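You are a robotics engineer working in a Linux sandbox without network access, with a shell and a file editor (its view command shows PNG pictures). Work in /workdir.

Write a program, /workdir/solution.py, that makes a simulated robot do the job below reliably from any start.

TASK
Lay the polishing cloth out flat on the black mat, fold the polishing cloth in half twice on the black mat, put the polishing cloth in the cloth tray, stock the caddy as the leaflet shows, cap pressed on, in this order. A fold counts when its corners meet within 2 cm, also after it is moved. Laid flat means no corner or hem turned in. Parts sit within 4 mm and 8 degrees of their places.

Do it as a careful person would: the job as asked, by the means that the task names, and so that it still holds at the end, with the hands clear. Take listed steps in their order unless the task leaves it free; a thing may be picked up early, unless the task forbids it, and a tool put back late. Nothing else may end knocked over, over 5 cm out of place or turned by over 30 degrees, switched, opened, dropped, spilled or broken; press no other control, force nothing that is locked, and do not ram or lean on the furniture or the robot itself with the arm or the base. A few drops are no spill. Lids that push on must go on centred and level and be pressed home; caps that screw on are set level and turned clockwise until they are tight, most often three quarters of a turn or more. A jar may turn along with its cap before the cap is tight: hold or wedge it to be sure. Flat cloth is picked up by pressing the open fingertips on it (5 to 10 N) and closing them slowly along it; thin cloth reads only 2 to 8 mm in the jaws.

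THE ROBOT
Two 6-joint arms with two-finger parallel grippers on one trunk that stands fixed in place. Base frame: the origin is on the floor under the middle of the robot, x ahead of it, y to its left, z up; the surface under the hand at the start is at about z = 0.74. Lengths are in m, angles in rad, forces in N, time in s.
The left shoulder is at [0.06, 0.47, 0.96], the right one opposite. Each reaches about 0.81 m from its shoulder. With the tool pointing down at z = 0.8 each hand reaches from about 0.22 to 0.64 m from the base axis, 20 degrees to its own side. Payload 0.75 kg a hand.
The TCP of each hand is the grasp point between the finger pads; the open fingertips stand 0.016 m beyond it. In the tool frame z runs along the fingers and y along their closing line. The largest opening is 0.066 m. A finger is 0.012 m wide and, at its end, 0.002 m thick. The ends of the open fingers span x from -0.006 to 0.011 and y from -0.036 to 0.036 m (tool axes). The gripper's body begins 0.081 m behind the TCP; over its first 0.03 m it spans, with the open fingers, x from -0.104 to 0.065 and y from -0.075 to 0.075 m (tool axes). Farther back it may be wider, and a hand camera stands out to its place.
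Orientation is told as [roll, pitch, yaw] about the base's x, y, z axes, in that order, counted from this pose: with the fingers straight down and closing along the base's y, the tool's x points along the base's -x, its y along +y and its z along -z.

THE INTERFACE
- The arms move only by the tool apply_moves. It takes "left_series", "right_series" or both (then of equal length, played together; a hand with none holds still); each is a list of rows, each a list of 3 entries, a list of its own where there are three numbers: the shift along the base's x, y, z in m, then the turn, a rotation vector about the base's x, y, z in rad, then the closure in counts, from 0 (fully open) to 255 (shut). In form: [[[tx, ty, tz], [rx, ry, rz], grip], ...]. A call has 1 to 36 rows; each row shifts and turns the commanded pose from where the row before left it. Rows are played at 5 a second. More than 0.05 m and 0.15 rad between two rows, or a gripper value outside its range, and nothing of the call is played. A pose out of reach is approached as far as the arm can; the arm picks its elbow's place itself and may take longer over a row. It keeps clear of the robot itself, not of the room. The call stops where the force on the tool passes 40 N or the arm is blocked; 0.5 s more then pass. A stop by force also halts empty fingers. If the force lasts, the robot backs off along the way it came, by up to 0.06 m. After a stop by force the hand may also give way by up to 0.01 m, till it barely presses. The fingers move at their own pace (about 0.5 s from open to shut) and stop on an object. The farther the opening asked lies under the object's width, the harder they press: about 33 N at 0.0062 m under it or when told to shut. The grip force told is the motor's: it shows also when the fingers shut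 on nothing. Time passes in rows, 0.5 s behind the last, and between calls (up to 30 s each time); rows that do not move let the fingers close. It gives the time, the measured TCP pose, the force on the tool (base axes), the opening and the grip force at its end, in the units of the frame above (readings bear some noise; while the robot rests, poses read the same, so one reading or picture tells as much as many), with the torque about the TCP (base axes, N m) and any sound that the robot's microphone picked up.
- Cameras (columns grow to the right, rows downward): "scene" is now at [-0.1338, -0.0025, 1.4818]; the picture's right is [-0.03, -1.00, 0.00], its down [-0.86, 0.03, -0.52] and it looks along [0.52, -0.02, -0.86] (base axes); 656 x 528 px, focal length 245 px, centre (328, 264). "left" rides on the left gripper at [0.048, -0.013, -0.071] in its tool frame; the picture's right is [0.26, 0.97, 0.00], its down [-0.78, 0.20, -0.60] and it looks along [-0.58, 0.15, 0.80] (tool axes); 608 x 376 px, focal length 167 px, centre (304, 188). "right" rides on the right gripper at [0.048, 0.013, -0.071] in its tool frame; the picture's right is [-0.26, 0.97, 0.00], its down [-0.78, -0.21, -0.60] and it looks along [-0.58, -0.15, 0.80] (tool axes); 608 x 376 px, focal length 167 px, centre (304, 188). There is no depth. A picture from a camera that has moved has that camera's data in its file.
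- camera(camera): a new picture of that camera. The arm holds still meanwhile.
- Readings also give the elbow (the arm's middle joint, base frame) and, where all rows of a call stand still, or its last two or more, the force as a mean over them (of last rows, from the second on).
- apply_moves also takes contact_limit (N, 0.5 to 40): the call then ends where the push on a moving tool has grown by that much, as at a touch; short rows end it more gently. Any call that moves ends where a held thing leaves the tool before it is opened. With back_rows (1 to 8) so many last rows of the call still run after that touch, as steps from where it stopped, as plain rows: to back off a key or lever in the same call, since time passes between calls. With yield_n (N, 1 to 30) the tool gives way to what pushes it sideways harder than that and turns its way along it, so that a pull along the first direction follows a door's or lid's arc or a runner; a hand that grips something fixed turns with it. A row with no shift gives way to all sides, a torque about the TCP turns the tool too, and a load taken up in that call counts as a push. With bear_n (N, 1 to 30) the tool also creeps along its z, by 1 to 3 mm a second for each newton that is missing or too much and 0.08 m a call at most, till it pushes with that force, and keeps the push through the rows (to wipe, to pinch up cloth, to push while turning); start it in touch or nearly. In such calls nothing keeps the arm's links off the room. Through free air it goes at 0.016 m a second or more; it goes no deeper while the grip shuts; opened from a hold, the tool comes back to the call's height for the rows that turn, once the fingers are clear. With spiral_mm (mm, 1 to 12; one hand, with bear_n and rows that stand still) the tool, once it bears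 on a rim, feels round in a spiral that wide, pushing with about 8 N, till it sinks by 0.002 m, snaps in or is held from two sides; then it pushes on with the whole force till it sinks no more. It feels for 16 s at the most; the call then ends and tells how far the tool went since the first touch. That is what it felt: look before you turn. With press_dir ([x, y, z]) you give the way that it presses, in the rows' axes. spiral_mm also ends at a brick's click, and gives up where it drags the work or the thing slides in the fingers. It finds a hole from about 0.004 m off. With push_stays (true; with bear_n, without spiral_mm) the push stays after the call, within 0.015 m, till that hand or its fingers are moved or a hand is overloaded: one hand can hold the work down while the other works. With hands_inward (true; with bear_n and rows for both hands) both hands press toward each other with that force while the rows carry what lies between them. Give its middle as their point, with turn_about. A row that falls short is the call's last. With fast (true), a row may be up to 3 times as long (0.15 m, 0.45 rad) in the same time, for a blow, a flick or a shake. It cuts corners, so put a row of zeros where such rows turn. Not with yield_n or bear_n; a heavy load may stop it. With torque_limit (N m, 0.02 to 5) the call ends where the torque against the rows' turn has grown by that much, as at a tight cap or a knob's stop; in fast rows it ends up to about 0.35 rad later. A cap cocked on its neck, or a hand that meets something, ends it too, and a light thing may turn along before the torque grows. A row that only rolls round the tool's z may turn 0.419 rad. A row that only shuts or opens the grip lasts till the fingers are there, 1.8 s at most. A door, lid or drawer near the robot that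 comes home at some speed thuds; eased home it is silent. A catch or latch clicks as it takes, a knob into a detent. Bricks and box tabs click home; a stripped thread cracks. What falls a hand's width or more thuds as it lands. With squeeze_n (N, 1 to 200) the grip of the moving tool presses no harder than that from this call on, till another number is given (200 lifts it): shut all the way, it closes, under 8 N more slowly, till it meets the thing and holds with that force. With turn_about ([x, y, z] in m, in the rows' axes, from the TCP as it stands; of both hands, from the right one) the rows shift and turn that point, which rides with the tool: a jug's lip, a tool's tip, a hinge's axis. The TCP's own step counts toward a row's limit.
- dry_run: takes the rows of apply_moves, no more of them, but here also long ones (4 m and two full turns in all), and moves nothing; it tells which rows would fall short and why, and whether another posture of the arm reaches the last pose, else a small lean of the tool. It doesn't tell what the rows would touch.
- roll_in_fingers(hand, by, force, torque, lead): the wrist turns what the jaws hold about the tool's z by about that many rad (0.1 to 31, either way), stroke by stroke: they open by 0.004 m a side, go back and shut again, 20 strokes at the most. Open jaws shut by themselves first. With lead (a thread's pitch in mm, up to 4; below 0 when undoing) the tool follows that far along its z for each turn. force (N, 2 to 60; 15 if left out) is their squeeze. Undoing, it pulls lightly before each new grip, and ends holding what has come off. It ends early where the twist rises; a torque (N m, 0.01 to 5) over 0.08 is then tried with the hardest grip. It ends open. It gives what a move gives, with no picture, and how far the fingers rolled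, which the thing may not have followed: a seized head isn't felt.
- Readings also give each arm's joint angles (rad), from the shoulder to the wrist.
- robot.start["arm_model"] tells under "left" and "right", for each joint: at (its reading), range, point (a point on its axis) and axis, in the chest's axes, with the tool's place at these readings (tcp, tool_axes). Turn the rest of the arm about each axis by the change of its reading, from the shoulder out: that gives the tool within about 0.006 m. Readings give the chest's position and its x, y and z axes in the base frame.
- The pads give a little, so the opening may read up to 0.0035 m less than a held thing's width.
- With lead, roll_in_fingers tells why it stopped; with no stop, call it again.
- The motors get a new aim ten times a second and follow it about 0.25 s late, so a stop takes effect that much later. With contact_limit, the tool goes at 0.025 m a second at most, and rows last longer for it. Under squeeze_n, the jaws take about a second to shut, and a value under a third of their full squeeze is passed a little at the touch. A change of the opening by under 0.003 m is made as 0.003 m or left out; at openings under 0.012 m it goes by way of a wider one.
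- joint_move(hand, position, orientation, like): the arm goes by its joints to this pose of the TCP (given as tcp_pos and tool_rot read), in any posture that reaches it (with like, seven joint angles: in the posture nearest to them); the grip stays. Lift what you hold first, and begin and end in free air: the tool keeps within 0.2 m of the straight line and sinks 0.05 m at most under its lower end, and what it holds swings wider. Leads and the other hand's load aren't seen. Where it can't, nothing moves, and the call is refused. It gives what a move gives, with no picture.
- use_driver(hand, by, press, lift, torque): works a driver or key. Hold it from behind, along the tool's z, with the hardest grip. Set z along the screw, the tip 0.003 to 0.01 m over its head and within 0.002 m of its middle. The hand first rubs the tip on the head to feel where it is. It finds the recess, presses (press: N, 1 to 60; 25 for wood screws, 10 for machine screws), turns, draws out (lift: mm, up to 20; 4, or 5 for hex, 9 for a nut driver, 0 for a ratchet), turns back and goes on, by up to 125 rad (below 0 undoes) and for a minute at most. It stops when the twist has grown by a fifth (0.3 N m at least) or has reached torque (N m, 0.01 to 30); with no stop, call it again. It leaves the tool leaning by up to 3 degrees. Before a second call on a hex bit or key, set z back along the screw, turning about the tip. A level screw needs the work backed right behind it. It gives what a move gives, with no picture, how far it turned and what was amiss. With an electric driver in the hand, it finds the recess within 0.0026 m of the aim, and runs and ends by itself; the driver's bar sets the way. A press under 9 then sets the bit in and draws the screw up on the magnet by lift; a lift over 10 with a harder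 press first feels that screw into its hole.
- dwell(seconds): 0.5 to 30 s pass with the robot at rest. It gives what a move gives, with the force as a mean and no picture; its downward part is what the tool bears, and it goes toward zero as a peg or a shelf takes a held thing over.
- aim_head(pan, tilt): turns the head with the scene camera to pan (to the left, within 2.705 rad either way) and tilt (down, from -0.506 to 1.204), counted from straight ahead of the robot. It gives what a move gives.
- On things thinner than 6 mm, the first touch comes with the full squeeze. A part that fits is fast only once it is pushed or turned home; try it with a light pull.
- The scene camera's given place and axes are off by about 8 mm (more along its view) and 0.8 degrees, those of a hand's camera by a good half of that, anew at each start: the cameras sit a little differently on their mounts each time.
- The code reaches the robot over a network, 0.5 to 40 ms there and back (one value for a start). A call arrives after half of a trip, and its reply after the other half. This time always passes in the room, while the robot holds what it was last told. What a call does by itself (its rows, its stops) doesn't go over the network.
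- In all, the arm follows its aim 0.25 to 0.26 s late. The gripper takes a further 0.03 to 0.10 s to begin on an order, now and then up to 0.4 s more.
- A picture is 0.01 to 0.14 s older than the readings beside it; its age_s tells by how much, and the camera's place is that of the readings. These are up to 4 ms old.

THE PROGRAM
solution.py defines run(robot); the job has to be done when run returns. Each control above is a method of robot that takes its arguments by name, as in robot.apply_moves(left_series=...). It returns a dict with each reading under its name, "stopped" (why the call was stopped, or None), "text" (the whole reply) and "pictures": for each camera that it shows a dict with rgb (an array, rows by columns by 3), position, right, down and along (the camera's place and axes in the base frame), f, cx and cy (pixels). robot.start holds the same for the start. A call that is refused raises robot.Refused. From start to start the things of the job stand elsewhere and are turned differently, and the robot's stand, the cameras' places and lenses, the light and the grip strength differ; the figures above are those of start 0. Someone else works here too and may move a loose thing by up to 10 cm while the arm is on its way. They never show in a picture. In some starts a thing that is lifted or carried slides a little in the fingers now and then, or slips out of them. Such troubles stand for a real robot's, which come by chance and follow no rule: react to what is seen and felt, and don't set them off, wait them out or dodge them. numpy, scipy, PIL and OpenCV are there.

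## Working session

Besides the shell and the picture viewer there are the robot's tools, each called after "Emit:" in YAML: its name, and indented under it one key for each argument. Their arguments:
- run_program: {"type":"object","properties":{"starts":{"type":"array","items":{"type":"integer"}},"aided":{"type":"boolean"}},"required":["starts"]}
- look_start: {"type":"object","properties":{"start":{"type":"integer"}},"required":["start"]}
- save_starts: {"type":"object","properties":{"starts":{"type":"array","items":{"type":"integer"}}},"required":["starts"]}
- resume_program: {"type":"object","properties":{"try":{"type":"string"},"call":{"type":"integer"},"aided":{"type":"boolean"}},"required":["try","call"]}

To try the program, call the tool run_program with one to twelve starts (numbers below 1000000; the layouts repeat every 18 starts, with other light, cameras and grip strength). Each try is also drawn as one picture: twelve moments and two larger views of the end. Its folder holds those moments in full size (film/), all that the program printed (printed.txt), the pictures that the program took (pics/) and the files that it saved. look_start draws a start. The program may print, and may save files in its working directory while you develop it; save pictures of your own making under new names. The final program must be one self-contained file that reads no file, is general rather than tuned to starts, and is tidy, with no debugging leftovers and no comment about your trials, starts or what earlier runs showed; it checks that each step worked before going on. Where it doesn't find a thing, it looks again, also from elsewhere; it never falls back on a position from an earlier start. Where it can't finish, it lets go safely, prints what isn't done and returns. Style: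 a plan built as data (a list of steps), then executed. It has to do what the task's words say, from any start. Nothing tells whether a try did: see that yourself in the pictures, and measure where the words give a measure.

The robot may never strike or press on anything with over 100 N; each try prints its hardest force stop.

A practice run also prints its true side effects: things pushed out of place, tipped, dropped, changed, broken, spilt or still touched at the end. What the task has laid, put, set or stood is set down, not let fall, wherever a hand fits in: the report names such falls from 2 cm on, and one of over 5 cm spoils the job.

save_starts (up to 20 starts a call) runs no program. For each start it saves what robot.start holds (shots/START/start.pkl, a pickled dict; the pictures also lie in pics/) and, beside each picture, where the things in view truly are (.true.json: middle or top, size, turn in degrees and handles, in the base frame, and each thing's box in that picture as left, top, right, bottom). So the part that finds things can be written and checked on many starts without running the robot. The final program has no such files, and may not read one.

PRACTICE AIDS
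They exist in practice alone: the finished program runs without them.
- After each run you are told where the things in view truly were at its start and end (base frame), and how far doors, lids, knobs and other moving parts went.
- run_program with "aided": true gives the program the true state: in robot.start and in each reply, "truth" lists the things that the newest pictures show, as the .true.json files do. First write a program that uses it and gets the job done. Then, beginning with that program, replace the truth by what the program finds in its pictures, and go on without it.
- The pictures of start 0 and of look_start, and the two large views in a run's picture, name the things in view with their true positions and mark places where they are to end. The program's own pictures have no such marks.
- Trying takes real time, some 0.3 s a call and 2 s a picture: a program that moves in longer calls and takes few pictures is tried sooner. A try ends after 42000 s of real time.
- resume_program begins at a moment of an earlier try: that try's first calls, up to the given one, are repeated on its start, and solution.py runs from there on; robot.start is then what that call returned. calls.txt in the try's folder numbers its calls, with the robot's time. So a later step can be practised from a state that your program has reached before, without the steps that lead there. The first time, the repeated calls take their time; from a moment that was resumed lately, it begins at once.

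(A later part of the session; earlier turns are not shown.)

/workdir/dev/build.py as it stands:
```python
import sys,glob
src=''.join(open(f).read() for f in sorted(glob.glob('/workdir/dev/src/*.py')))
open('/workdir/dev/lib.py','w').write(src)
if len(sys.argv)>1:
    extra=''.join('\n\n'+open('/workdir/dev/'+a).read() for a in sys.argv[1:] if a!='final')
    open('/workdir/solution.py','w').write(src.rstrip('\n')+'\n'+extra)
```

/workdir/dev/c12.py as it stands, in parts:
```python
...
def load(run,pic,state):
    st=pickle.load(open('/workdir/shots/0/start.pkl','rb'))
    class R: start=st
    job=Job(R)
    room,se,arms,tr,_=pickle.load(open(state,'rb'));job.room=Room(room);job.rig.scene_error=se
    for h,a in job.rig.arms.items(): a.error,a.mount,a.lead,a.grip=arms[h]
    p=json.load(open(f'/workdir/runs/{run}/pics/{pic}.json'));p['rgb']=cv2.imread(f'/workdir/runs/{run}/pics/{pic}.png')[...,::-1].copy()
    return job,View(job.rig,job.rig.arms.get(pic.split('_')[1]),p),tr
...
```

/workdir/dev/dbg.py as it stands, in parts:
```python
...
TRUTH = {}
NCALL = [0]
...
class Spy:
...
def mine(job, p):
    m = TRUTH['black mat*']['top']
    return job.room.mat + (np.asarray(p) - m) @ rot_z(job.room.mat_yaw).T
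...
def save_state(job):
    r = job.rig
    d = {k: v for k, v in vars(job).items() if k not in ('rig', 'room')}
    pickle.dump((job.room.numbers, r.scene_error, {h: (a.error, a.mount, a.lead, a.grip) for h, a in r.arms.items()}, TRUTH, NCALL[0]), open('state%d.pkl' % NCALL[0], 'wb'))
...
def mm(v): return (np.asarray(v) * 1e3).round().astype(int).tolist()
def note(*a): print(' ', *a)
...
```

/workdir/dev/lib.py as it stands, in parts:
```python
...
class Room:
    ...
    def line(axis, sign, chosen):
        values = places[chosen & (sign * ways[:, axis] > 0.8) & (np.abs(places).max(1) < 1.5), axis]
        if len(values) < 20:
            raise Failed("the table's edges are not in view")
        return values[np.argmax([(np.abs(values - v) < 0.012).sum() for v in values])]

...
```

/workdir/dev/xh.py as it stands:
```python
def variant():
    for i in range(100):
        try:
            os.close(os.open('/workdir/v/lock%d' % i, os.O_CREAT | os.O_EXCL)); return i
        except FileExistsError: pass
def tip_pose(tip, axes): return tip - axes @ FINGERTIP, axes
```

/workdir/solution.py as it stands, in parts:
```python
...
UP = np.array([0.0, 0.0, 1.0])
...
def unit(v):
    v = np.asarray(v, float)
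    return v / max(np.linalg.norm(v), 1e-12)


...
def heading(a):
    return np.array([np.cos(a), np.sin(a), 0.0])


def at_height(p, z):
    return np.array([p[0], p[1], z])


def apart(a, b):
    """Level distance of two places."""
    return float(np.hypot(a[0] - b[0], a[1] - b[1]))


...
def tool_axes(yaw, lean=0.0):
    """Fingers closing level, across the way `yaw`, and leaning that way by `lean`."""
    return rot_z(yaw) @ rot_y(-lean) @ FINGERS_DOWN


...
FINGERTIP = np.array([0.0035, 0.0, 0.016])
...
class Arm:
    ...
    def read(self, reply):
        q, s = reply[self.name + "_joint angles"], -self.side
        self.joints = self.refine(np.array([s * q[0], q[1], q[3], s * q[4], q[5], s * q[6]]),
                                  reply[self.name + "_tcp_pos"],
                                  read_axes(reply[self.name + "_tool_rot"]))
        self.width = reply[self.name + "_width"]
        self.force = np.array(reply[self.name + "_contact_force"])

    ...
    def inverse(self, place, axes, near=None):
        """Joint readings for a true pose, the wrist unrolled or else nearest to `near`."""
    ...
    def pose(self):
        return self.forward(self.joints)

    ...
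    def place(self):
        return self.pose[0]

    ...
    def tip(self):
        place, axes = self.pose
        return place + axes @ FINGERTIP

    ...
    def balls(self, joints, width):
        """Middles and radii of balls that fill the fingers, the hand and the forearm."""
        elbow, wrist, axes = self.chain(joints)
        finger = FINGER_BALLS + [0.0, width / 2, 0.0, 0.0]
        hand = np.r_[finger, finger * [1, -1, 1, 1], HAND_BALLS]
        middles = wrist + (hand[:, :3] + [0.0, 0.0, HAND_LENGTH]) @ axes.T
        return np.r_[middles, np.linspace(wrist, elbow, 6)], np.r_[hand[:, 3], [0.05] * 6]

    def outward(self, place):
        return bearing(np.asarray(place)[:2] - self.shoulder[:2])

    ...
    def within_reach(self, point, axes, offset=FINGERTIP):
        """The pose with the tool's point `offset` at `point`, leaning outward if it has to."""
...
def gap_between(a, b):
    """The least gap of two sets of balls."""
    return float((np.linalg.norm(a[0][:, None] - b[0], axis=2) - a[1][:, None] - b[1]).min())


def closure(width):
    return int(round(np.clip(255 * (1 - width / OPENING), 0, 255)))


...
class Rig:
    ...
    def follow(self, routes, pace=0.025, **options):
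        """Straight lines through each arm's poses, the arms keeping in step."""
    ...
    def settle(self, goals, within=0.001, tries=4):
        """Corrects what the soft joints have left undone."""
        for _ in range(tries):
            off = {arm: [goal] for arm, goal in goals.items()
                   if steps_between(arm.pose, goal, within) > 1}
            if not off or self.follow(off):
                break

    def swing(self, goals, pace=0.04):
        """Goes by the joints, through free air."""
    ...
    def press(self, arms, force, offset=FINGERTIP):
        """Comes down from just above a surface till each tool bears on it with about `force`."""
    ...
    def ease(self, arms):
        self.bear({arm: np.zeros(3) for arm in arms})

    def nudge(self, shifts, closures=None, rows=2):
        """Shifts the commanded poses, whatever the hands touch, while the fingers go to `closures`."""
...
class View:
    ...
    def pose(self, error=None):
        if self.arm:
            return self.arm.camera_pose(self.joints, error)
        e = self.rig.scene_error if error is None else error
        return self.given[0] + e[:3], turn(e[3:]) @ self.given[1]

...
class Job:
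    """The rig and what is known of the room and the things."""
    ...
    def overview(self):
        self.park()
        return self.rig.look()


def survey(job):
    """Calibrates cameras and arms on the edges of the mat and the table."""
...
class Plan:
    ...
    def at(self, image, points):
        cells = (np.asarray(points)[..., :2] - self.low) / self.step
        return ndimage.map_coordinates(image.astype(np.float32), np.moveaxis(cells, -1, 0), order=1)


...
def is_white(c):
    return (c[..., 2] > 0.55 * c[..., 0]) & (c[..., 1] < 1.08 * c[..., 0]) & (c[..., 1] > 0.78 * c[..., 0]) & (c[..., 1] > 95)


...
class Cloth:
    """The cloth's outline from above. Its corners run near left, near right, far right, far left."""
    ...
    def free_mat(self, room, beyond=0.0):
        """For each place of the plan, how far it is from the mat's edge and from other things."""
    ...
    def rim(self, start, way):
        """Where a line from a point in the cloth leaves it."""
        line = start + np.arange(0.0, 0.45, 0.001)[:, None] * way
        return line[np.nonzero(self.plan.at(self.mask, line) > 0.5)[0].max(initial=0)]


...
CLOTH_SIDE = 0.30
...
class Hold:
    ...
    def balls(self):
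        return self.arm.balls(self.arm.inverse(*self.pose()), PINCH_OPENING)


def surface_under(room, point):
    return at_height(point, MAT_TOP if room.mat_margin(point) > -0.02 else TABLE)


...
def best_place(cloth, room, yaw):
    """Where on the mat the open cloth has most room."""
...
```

View /workdir/start0/pics/000_scene.png

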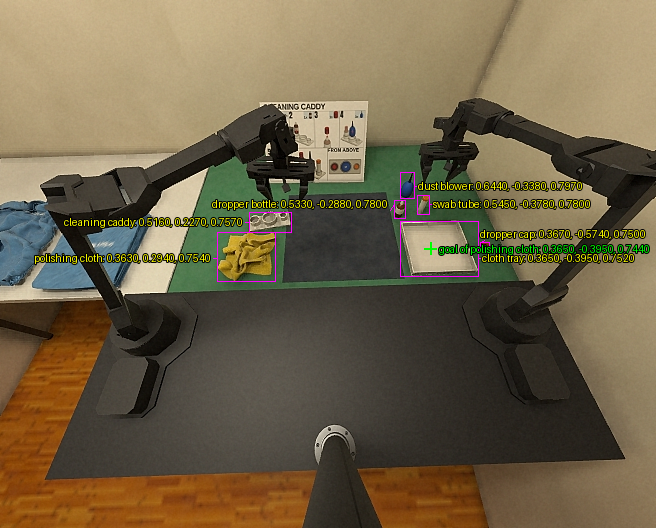

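```bash
cd /workdir; ls shots/3 shots/3/pics; python3 - <<'E'
import json
d=json.load(open('shots/3/pics/000_scene.true.json'))
for t in (d if isinstance(d,list) else d.get('things',d)):
    print(t)
E
cat dev/sheet.py dev/zoom.py dev/c12.py dev/c13.py; nproc
```

```text
shots/3:
pics
start.pkl

shots/3/pics:
000_left.json
000_left.png
000_left.true.json
000_right.json
000_right.png
000_right.true.json
000_scene.json
000_scene.png
000_scene.true.json
{'name': 'polishing cloth', 'centre': [0.396, 0.272, 0.743], 'corners': [[0.527, 0.436, 0.741], [0.224, 0.409, 0.741], [0.261, 0.109, 0.743], [0.56, 0.15, 0.751]], 'top_z': 0.779, 'own_corners': [[0.224, 0.409, 0.741], [0.261, 0.109, 0.743], [0.56, 0.15, 0.751], [0.527, 0.436, 0.741]], 'lies_open': 1.0, 'box': [164, 245, 282, 350]}
{'name': 'black mat', 'top': [0.455, -0.05, 0.742], 'size': [0.42, 0.42], 'yaw': -90.0}
{'name': 'cloth tray', 'top': [0.388, -0.415, 0.744], 'size': [0.21, 0.21], 'yaw': -90.0}
{'name': 'cleaning caddy', 'centre': [0.555, 0.283, 0.756], 'size': [0.16, 0.07, 0.032], 'yaw': -100.0, 'tilt': 0, 'foot_top_z': [0.74, 0.772], 'box': [205, 238, 259, 254]}
{'name': 'dropper bottle', 'centre': [0.709, -0.347, 0.78], 'size': [0.031, 0.031, 0.08], 'yaw': -117.0, 'tilt': 0, 'foot_top_z': [0.74, 0.82], 'box': [411, 193, 423, 214]}
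{'name': 'dust blower', 'centre': [0.411, -0.589, 0.797], 'size': [0.046, 0.046, 0.115], 'yaw': 131.0, 'tilt': 0, 'foot_top_z': [0.74, 0.855], 'box': [510, 249, 538, 279]}
{'name': 'swab tube', 'centre': [0.656, -0.523, 0.78], 'size': [0.023, 0.023, 0.081], 'yaw': -160.0, 'tilt': 0, 'foot_top_z': [0.74, 0.821], 'box': [465, 199, 480, 221]}
{'name': 'dropper cap', 'centre': [0.55, -0.29, 0.75], 'size': [0.02, 0.02, 0.024], 'yaw': 29.0, 'tilt': 90, 'foot_top_z': [0.74, 0.76], 'box': [404, 238, 414, 247]}
{'name': 'cloth tray', 'centre': [0.388, -0.415, 0.752], 'size': [0.22, 0.22, 0.024], 'yaw': -90.0, 'tilt': 0, 'foot_top_z': [0.74, 0.764], 'box': [417, 249, 518, 318]}
import sys,glob,cv2,numpy as np,os,json
# usage: sheet.py rundir first [last] [cols] : contact sheet of the program's pictures (scene cropped)
d=sys.argv[1];lo=int(sys.argv[2]);hi=int(sys.argv[3]) if len(sys.argv)>3 else 10**6;cols=int(sys.argv[4]) if len(sys.argv)>4 else 3
only=sys.argv[5] if len(sys.argv)>5 else ''
fs=[f for f in sorted(glob.glob(f'/workdir/runs/{d}/pics/*.png'),key=lambda f:int(os.path.basename(f).split('_')[0])) if lo<=int(os.path.basename(f).split('_')[0])<=hi and only in os.path.basename(f)]
ims=[]
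W,H=(608,376) if cols<=3 else (456,282)
for f in fs:
    im=cv2.imread(f)
    if 'scene' in f:
        j=json.load(open(f[:-3]+'json'));s=j['f']/245
        c=np.array([0.47,-0.03,0.8])-j['position'];z=c@j['along'];u=int(328+j['f']*(c@j['right'])/z);v=int(264+j['f']*(c@j['down'])/z)
        w,h=int(165*s),int(102*s);im=im[max(v-h,0):v+h,max(u-w,0):u+w]
    else: im=np.ascontiguousarray(im[::-1,::-1])
    im=cv2.resize(im,(W,H),interpolation=cv2.INTER_CUBIC)
    cv2.putText(im,os.path.basename(f)[:-4],(4,16),0,0.55,(0,0,255),2);ims.append(im)
while len(ims)%cols: ims.append(np.zeros((H,W,3),np.uint8))
cv2.imwrite('/workdir/v/a.png',np.vstack([np.hstack(ims[i:i+cols]) for i in range(0,len(ims),cols)]));print(len(fs))
import sys,glob,cv2,numpy as np,os,json
# zoom.py run first last [cols]: scene pictures cropped to the mat
d=sys.argv[1];lo,hi=int(sys.argv[2]),int(sys.argv[3]);cols=int(sys.argv[4]) if len(sys.argv)>4 else 4
fs=[f for r in d.split(',') for f in sorted(glob.glob(f'/workdir/runs/{r}/pics/*.png'),key=lambda f:int(os.path.basename(f).split('_')[0])) if lo<=int(os.path.basename(f).split('_')[0])<=hi]
ims=[];W,H=420,330
for f in fs:
    im=cv2.imread(f)
    if 'scene' in f:
        j=json.load(open(f[:-3]+'json'));s=j['f']/245
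        c=np.array([0.42,-0.07,0.8])-j['position'];z=c@j['along'];u=int(328+j['f']*(c@j['right'])/z);v=int(264+j['f']*(c@j['down'])/z)
        w,h=int(76*s),int(60*s);im=im[max(v-h,0):v+h,max(u-w,0):u+w]
    else: im=np.ascontiguousarray(im[::-1,::-1][:,64:544])
    im=cv2.resize(im,(W,H),interpolation=cv2.INTER_CUBIC)
    cv2.putText(im,f.split('/')[3][9:]+':'+os.path.basename(f)[:5],(4,16),0,0.5,(0,0,255),2);ims.append(im)
while len(ims)%cols: ims.append(np.zeros((H,W,3),np.uint8))
cv2.imwrite('/workdir/v/a.png',np.vstack([np.hstack(ims[i:i+cols]) for i in range(0,len(ims),cols)]));print(len(fs))
import sys,pickle,glob,json,time;sys.path.insert(0,'/workdir/dev')
from lib import *
np.set_printoptions(precision=3,suppress=True,linewidth=170)
def load(run,pic,state):
    st=pickle.load(open('/workdir/shots/0/start.pkl','rb'))
    class R: start=st
    job=Job(R)
    room,se,arms,tr,_=pickle.load(open(state,'rb'));job.room=Room(room);job.rig.scene_error=se
    for h,a in job.rig.arms.items(): a.error,a.mount,a.lead,a.grip=arms[h]
    p=json.load(open(f'/workdir/runs/{run}/pics/{pic}.json'));p['rgb']=cv2.imread(f'/workdir/runs/{run}/pics/{pic}.png')[...,::-1].copy()
    return job,View(job.rig,job.rig.arms.get(pic.split('_')[1]),p),tr
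if __name__=='__main__':
  out=[]
  for run,pic,stt in (('008_start77','067_scene','state56'),('009_start5','070_scene','state46'),('009_start1','069_scene','state45'),('004_start20',None,None)):
    if pic: job,v,_=load(run,pic,f'/workdir/runs/{run}/{stt}.pkl')
    else:
        job,_,_=load('009_start1','069_scene','/workdir/runs/009_start1/state45.pkl');job.rig.scene_error*=0
        f=sorted(glob.glob(f'/workdir/runs/{run}/pics/*scene.json'))[2];p=json.load(open(f));p['rgb']=cv2.imread(f[:-4]+'png')[...,::-1].copy();v=View(job.rig,None,p)
        job.room,_=adjust(job.rig,rough_room(v),[v],[table_outline(v)],(10,6,4))
    t=time.time();cl=Cloth(v,job.room);im=cl.plan.rgb.clip(0,255).astype(np.uint8).copy()
    px=lambda p:tuple(((p[:2]-cl.plan.low)/cl.plan.step)[::-1].astype(int).tolist())
    for tp in cl.tips(): cv2.circle(im,px(tp.place),4,(255,0,0),1);print(tp.place[:2],round(tp.doubt,1),end='; ')
    H=corner_holds(job,cl);bp=best_place(cl,job.room,0);print('\n',[(h.arm.name,h.point,round(h.yaw,2),round(h.lean,2)) for h in H or []],bp,time.time()-t)
    for h in H or []: d=heading(h.yaw+np.pi/2)*.024;cv2.line(im,px(h.point-d),px(h.point+d),(0,0,255),2)
    cv2.rectangle(im,px(bp-.15),px(bp+.15),(0,255,255),1)
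    out.append(cv2.resize(im[::-1,::-1][150:,:1000],(800,400)))
  cv2.imwrite('/workdir/v/a.png',np.vstack([np.hstack(out[:2]),np.hstack(out[2:])])[...,::-1])
from c12 import *
import os,re
out=[]
for run in sys.argv[1].split(','):
    sts=sorted(glob.glob(f'/workdir/runs/{run}/state*.pkl'),key=lambda f:int(re.findall(r'state(\d+)',f)[0]))
    pics=sorted(glob.glob(f'/workdir/runs/{run}/pics/*scene.json'),key=lambda f:int(os.path.basename(f).split('_')[0]))
    calls=[int(l.split()[0]) for l in open(f'/workdir/runs/{run}/calls.txt') if 'camera' in l]
    allp=sorted([f for f in glob.glob(f'/workdir/runs/{run}/pics/*.json') if not os.path.basename(f).startswith('000') and 'true' not in f],key=lambda f:int(os.path.basename(f).split('_')[0]))
    allp=allp[-len(calls):]
    for st in sts[int(sys.argv[2]):int(sys.argv[3])]:
        n=int(re.findall(r'state(\d+)',st)[0])
        if n not in calls: continue
        job,v,tr=load(run,os.path.basename(allp[calls.index(n)])[:-5],st)
        cl=Cloth(v,job.room);im=cl.plan.rgb.clip(0,255).astype(np.uint8).copy()
        px=lambda p:tuple(((p[:2]-cl.plan.low)/cl.plan.step)[::-1].round().astype(int).tolist())
        m=tr['black mat*']['top'];c=job.room.mat+(np.array(tr['polishing cloth']['own_corners'])-m)@rot_z(job.room.mat_yaw).T
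        for p in c: cv2.circle(im,px(p),3,(255,0,0),1)
        u,w=px(cl.centre);im=cv2.getRectSubPix(im,(370,370),(float(u),float(w)))[::-1,::-1].copy()
        tips=cl.tips();tt=[min(tips,key=lambda t:apart(t.place,k)) for k in cl.corners]
        cv2.putText(im,f'{run[9:]}:{n} '+('F' if cl.is_flat else 'n'),(4,14),0,.5,(255,0,0),1)
        cv2.putText(im,' '.join('%.1f/%d'%(t.doubt,getattr(t,'blunt',0)*1e3) for t in tt),(4,362),0,.45,(255,255,255),1);out.append(im)
while len(out)%5: out.append(out[0]*0)
cv2.imwrite('/workdir/v/a.png',np.vstack([np.hstack(out[i:i+5]) for i in range(0,len(out),5)])[...,::-1])
2
```

```bash
cd /workdir; python3 - <<'E'
import json,numpy as np,cv2
ims=[]
for s in range(18):
    d=json.load(open(f'shots/{s}/pics/000_scene.true.json'))
    d=d if isinstance(d,list) else d['things']
    T={t['name']+('*' if 'top' in t else ''):t for t in d}
    im=np.full((250,300,3),(60,120,40),np.uint8)
    px=lambda p:(int((0.55-p[1])*250),int((1.0-p[0])*300))
    px=lambda p:(int((0.56-p[1])*245),int((0.95-p[0])*245))
    def rect(c,sz,yaw,col):
        a=np.radians(yaw);R=np.array([[np.cos(a),-np.sin(a)],[np.sin(a),np.cos(a)]])
        P=[px(np.array(c[:2])+R@(np.array(k)*np.array(sz[:2])/2)) for k in((1,1),(1,-1),(-1,-1),(-1,1))]
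        cv2.fillPoly(im,[np.array(P)],col)
    m=T['black mat*'];rect(m['top'],m['size'],m['yaw'],(30,30,30))
    for n in('cloth tray','cleaning caddy'):
        if n in T: t=T[n];rect(t['centre'],t['size'],t['yaw'],(230,230,230))
    for n,col in(('dropper bottle',(20,60,140)),('dust blower',(200,60,0)),('swab tube',(0,160,255)),('dropper cap',(0,0,255))):
        if n in T: t=T[n];cv2.circle(im,px(t['centre']),int(t['size'][0]*123+1),col,-1)
    c=T['polishing cloth'];cv2.polylines(im,[np.array([px(p) for p in c['own_corners']])],True,(0,220,255),2)
    cv2.line(im,px((.22,.6)),px((.22,-.7)),(255,255,255),1);cv2.line(im,px((.22,-.647)),px((1,-.647)),(255,255,255),1)
    cv2.putText(im,f"{s} top {c['top_z']}",(4,14),0,.45,(255,255,255),1)
    ims.append(im[:205])
cv2.imwrite('v/a.png',np.vstack([np.hstack(ims[i:i+6]) for i in range(0,18,6)]))
E
```

```text
(no output)
```

View /workdir/v/a.png

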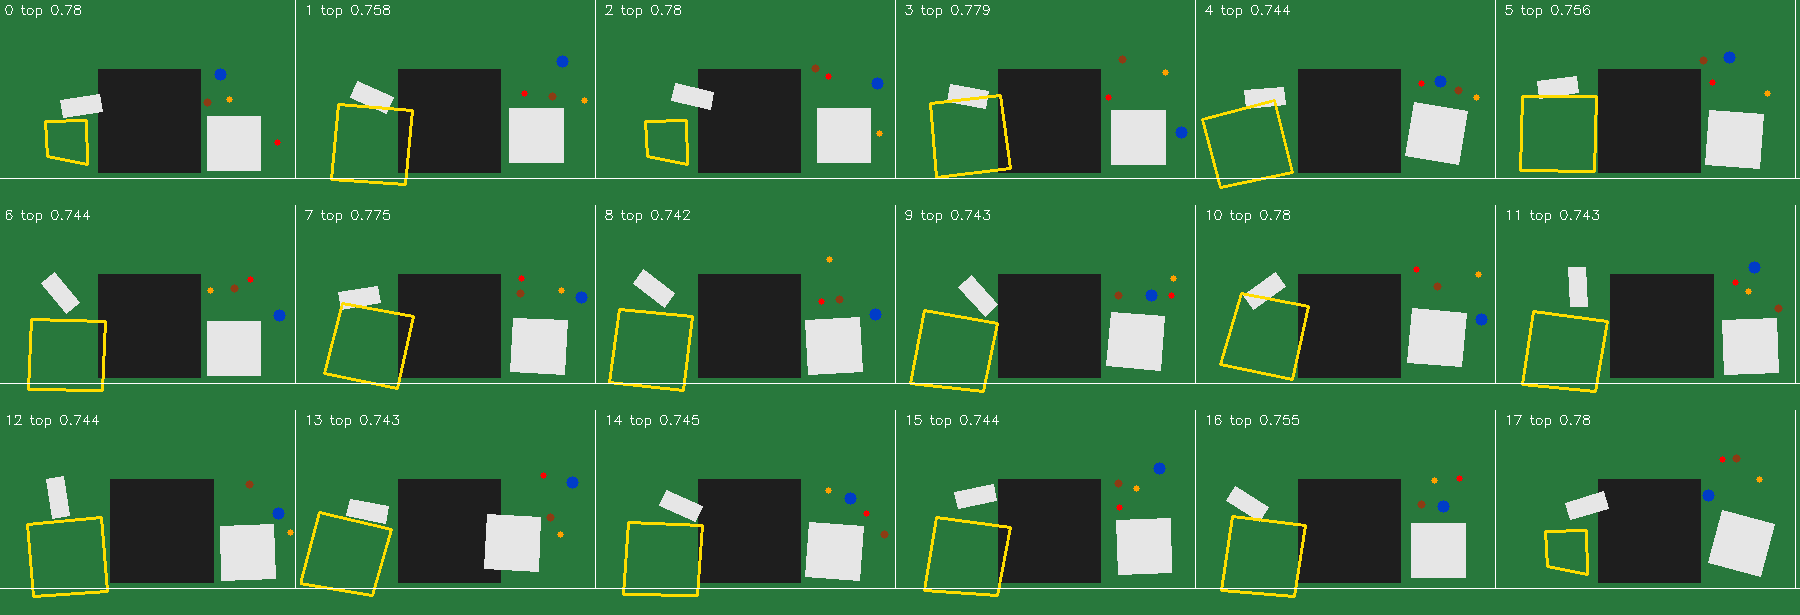

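```bash
cd /workdir
cat > dev/x11.py <<'E'
STROKE_REACH = 0.715
def stroke_poses(arm, line, spin):
    return [arm.within_reach(p, tool_axes(arm.outward(p) + spin)) for p in line]

def plan_strokes(lines):
    """Poses along each hand's line that keep the hands apart."""
    if any(apart(p, arm.shoulder) > STROKE_REACH for arm, line in lines.items() for p in line):
        return None
    for spins in sorted(itertools.product((0.0, 0.8, -0.8, 1.5, -1.5), repeat=len(lines)), key=lambda s: np.abs(s).sum()):
        try:
            routes = {arm: stroke_poses(arm, line, spin) for (arm, line), spin in zip(lines.items(), spins)}
        except Failed:
            continue
        shapes = [[arm.balls(arm.inverse(*pose), 0.0) for pose in route] for arm, route in routes.items()]
        if len(shapes) == 1 or min(gap_between(a, b) for a, b in zip(*shapes)) > 0.02:
            return routes
    return None

MODE = [0]
def stroke(rig, routes):
    for arm in routes:
        arm.grip = closure(0.004)
    tips = {arm: (route[0][0] + route[0][1] @ FINGERTIP, route[0][1]) for arm, route in routes.items()}
    rig.swing({arm: arm.within_reach(p + 0.08 * UP, axes) for arm, (p, axes) in tips.items()})
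    low = {arm: (route[0][0] + 0.008 * UP, route[0][1]) for arm, route in routes.items()}
    rig.follow({arm: [pose] for arm, pose in low.items()}, 0.018)
    rig.settle(low, 0.0015, 2)
    rig.press(routes, 5.0)
    f0 = [round(float(a.force[2])) for a in routes]
    depth = {arm: (arm.tip[2] - tips[arm][0][2]) * UP for arm in routes}
    opts = dict(bear_n=3, press_dir=[0, 0, -1]) if MODE[0] == 0 else {}
    if MODE[0] == 0:
        st = rig.follow({arm: [(p + depth[arm], r) for p, r in route[1:]] for arm, route in routes.items()}, 0.012, **opts)
    else:
        for k in range(1, len(next(iter(routes.values())))):
            st = rig.follow({arm: [(at_height(route[k][0], arm.place[2] + route[k][0][2] - route[k - 1][0][2]), route[k][1])] for arm, route in routes.items()}, 0.012)
            if st: break
    note('stroke', f0, mm([d[2] for d in depth.values()]), [(a.name[0], mm(a.place - r[-1][0]), a.force.round().astype(int).tolist()) for a, r in routes.items()], st or '')
    if MODE[0] == 0:
        for a in routes: a.push = np.zeros(6)
        rig.nudge({a: 0.02 * UP for a in routes})
    else:
        rig.ease(routes)
    rig.follow({arm: [arm.within_reach(arm.tip + 0.04 * UP, arm.pose[1])] for arm in routes}, 0.015)

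def things_near(cloth):
    plan = cloth.plan
    things = ndimage.binary_opening(~ndimage.binary_dilation(cloth.mask, iterations=3) & is_white(plan.rgb) & (plan.places[..., 0] > 0.3) & (plan.places[..., 1] < 0.5), iterations=3)
    return ndimage.distance_transform_edt(~things) * plan.step

def slide(job, cloth, goal):
    rig, room = job.rig, job.room
    ahead, leftward = heading(room.mat_yaw), heading(room.mat_yaw + np.pi / 2)
    wanted = goal + np.array([a * ahead + b * leftward for a, b in ((-1, 1), (-1, -1), (1, -1), (1, 1))]) * CLOTH_SIDE / 2
    errors = wanted - cloth.corners
    normals = [-ahead, -leftward, ahead, leftward]
    needs = [(errors[k] + errors[(k + 1) % 4]) @ normals[k] / 2 for k in range(4)]
    k = 1 if needs[1] > 0.03 else int(np.argmax(needs))
    ends = cloth.corners[[k, (k + 1) % 4]]
    edge, clear = unit(ends[1] - ends[0]), things_near(cloth)
    inward = np.cross(UP, edge)
    starts, offs = [], []
    for end, way in zip(ends, (edge, -edge)):
        for d in np.arange(0.014, 0.12, 0.004):
            p = cloth.rim(end + d * way + 0.03 * inward, -inward) + 0.014 * inward
            if p[0] > room.near + 0.018 and cloth.plan.at(clear, [p])[0] > 0.035: break
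        starts.append(surface_under(room, p)); offs.append(d)
    new_edge = unit(wanted[(k + 1) % 4] - wanted[k])
    goals = [wanted[(k + i) % 4] + s * offs[i] * new_edge - 0.014 * normals[k] for i, s in ((0, 1), (1, -1))]
    if needs[k] > 0.03 and k == 1:
        span = apart(*starts) + 0.003
        goals[0] = goals[0] + ((starts[0] - goals[0]) @ ahead) * ahead
        goals[1] = goals[0] + span * new_edge
    best = None
    for arms in ((rig.left, rig.right), (rig.right, rig.left)):
        for share in np.arange(1.0, 0.1, -0.05):
            lines = {arm: [surface_under(room, a + s * (b - a)) for s in np.linspace(0, share, 4)] for arm, a, b in zip(arms, starts, goals)}
            routes = plan_strokes(lines)
            if routes:
                if best is None or share > best[0]: best = share, routes
                break
    if best is None or best[0] < 0.99 and best[0] * needs[k] < 0.04:
        p = cloth.rim(ends.mean(0) + 0.03 * inward, -inward) + 0.012 * inward
        arm = min(rig.arms.values(), key=lambda a: apart(a.shoulder, p))
        best = 0, plan_strokes({arm: [surface_under(room, p + s * normals[k]) for s in (0, min(0.06, needs[k]))]})
    note('slide edge', k, mm(needs), 'share %.2f' % best[0], mm(offs))
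    stroke(rig, best[1])

def report(job, cl, on_mat):
    t = TRUTH['polishing cloth']; c = mine(job, t['own_corners'])
    print('look', NCALL[0], 'flat' if cl.is_flat else 'no', int(on_mat), 'open', t['lies_open'], t['top_z'], 'edges', mm(np.linalg.norm(c - np.roll(c, 1, 0), axis=1)), '%.4f' % cl.area, mm(cl.centre[:2]))
    save_state(job)

def main(robot):
    V = variant(); MODE[0] = V % 2; print('mode', MODE[0])
    job = Job(Spy(robot)); rig = job.rig
    survey(job)
    for i in range(6):
        cl = Cloth(job.overview(), job.room)
        goal = best_place(cl, job.room, job.room.mat_yaw)
        on_mat = cl.plan.at(cl.free_mat(job.room), cl.outline).min() > 0.006
        report(job, cl, on_mat)
        if on_mat and cl.is_flat and apart(cl.centre, goal) < 0.012 or i == 5: break
        slide(job, cl, goal)
E
cat > dev/t2.py <<'E'
import sys;sys.path.insert(0,'/workdir/dev')
exec(open('/workdir/solution.py').read())
import c12,glob,json,re
for run in sys.argv[1].split(','):
    sts=sorted(glob.glob(f'/workdir/runs/{run}/state*.pkl'),key=lambda f:int(re.findall(r'state(\d+)',f)[0]))
    calls=[int(l.split()[0]) for l in open(f'/workdir/runs/{run}/calls.txt') if 'camera' in l]
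    allp=sorted([f for f in glob.glob(f'/workdir/runs/{run}/pics/*.json') if not os.path.basename(f).startswith('000') and 'true' not in f],key=lambda f:int(os.path.basename(f).split('_')[0]))[-len(calls):]
    for st in sts[:2]:
        n=int(re.findall(r'state(\d+)',st)[0])
        job,v,tr=c12.load(run,os.path.basename(allp[calls.index(n)])[:-5],st)
        cl=Cloth(v,job.room)
        def stroke(rig,routes): print({a.name:(mm(r[0][0]),mm(r[-1][0]),round(float(np.arccos(-r[0][1][2,2])),2),round(float(np.arccos(-r[-1][1][2,2])),2)) for a,r in routes.items()})
        t=time.time();slide(job,cl,best_place(cl,job.room,job.room.mat_yaw));print(run,n,round(time.time()-t,1))
E
python3 dev/build.py dbg.py xh.py x11.py; ls runs | tail -22 | tr '\n' ' '; cd dev; python3 t2.py 016_start3,016_start12,016_start48,015_start13 2>&1 | tail -30
```

```text
009_start8 010_start5 011_start5 012_start12 012_start13 012_start2 012_start3 012_start6 012_start9 013_start5 014_start5 015_start12 015_start2 015_start3 015_start6 015_start9 016_start12 016_start21 016_start3 016_start30 016_start39 016_start48   slide edge 3 [3, -16, 11, 17] share 1.00 [14, 14]
{'left': ([541, 79, 758], [560, 86, 758], 0.12, 0.21), 'right': ([270, 58, 758], [289, 87, 758], 0.0, 0.06)}
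016_start3 59 0.2
  slide edge 0 [36, -2, -33, 3] share 1.00 [14, 14]
{'left': ([317, 76, 758], [290, 82, 758], 0.0, 0.0), 'right': ([337, -193, 758], [291, -184, 758], 0.0, 0.0)}
016_start3 88 0.2
  slide edge 0 [8, -5, 7, 6] share 1.00 [14, 14]
{'left': ([288, 36, 758], [287, 34, 758], 0.0, 0.0), 'right': ([302, -231, 758], [289, -232, 758], 0.0, 0.0)}
016_start12 57 0.2
  slide edge 0 [31, 17, -22, -14] share 1.00 [14, 14]
{'left': ([317, 54, 758], [287, 34, 758], 0.0, 0.0), 'right': ([321, -213, 758], [289, -232, 758], 0.0, 0.0)}
016_start12 86 0.2
  slide edge 2 [2, -5, 10, 9] share 1.00 [14, 14]
{'right': ([547, -240, 758], [568, -232, 758], 0.0, 0.0), 'left': ([565, 28, 758], [562, 40, 758], 0.39, 0.36)}
016_start48 56 0.2
  slide edge 1 [11, 17, -15, -10] share 0.00 [14, 14]
{'right': ([449, -225, 758], [450, -242, 758], 0.0, 0.0)}
016_start48 84 0.2
Traceback (most recent call last):
  File "/workdir/dev/t2.py", line 6, in <module>
    calls=[int(l.split()[0]) for l in open(f'/workdir/runs/{run}/calls.txt') if 'camera' in l]
                                      ~~~~^^^^^^^^^^^^^^^^^^^^^^^^^^^^^^^^^^
FileNotFoundError: [Errno 2] No such file or directory: '/workdir/runs/015_start13/calls.txt'
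```

```bash
cd /workdir; rm -f v/lock*
```

```text
(no output)
```

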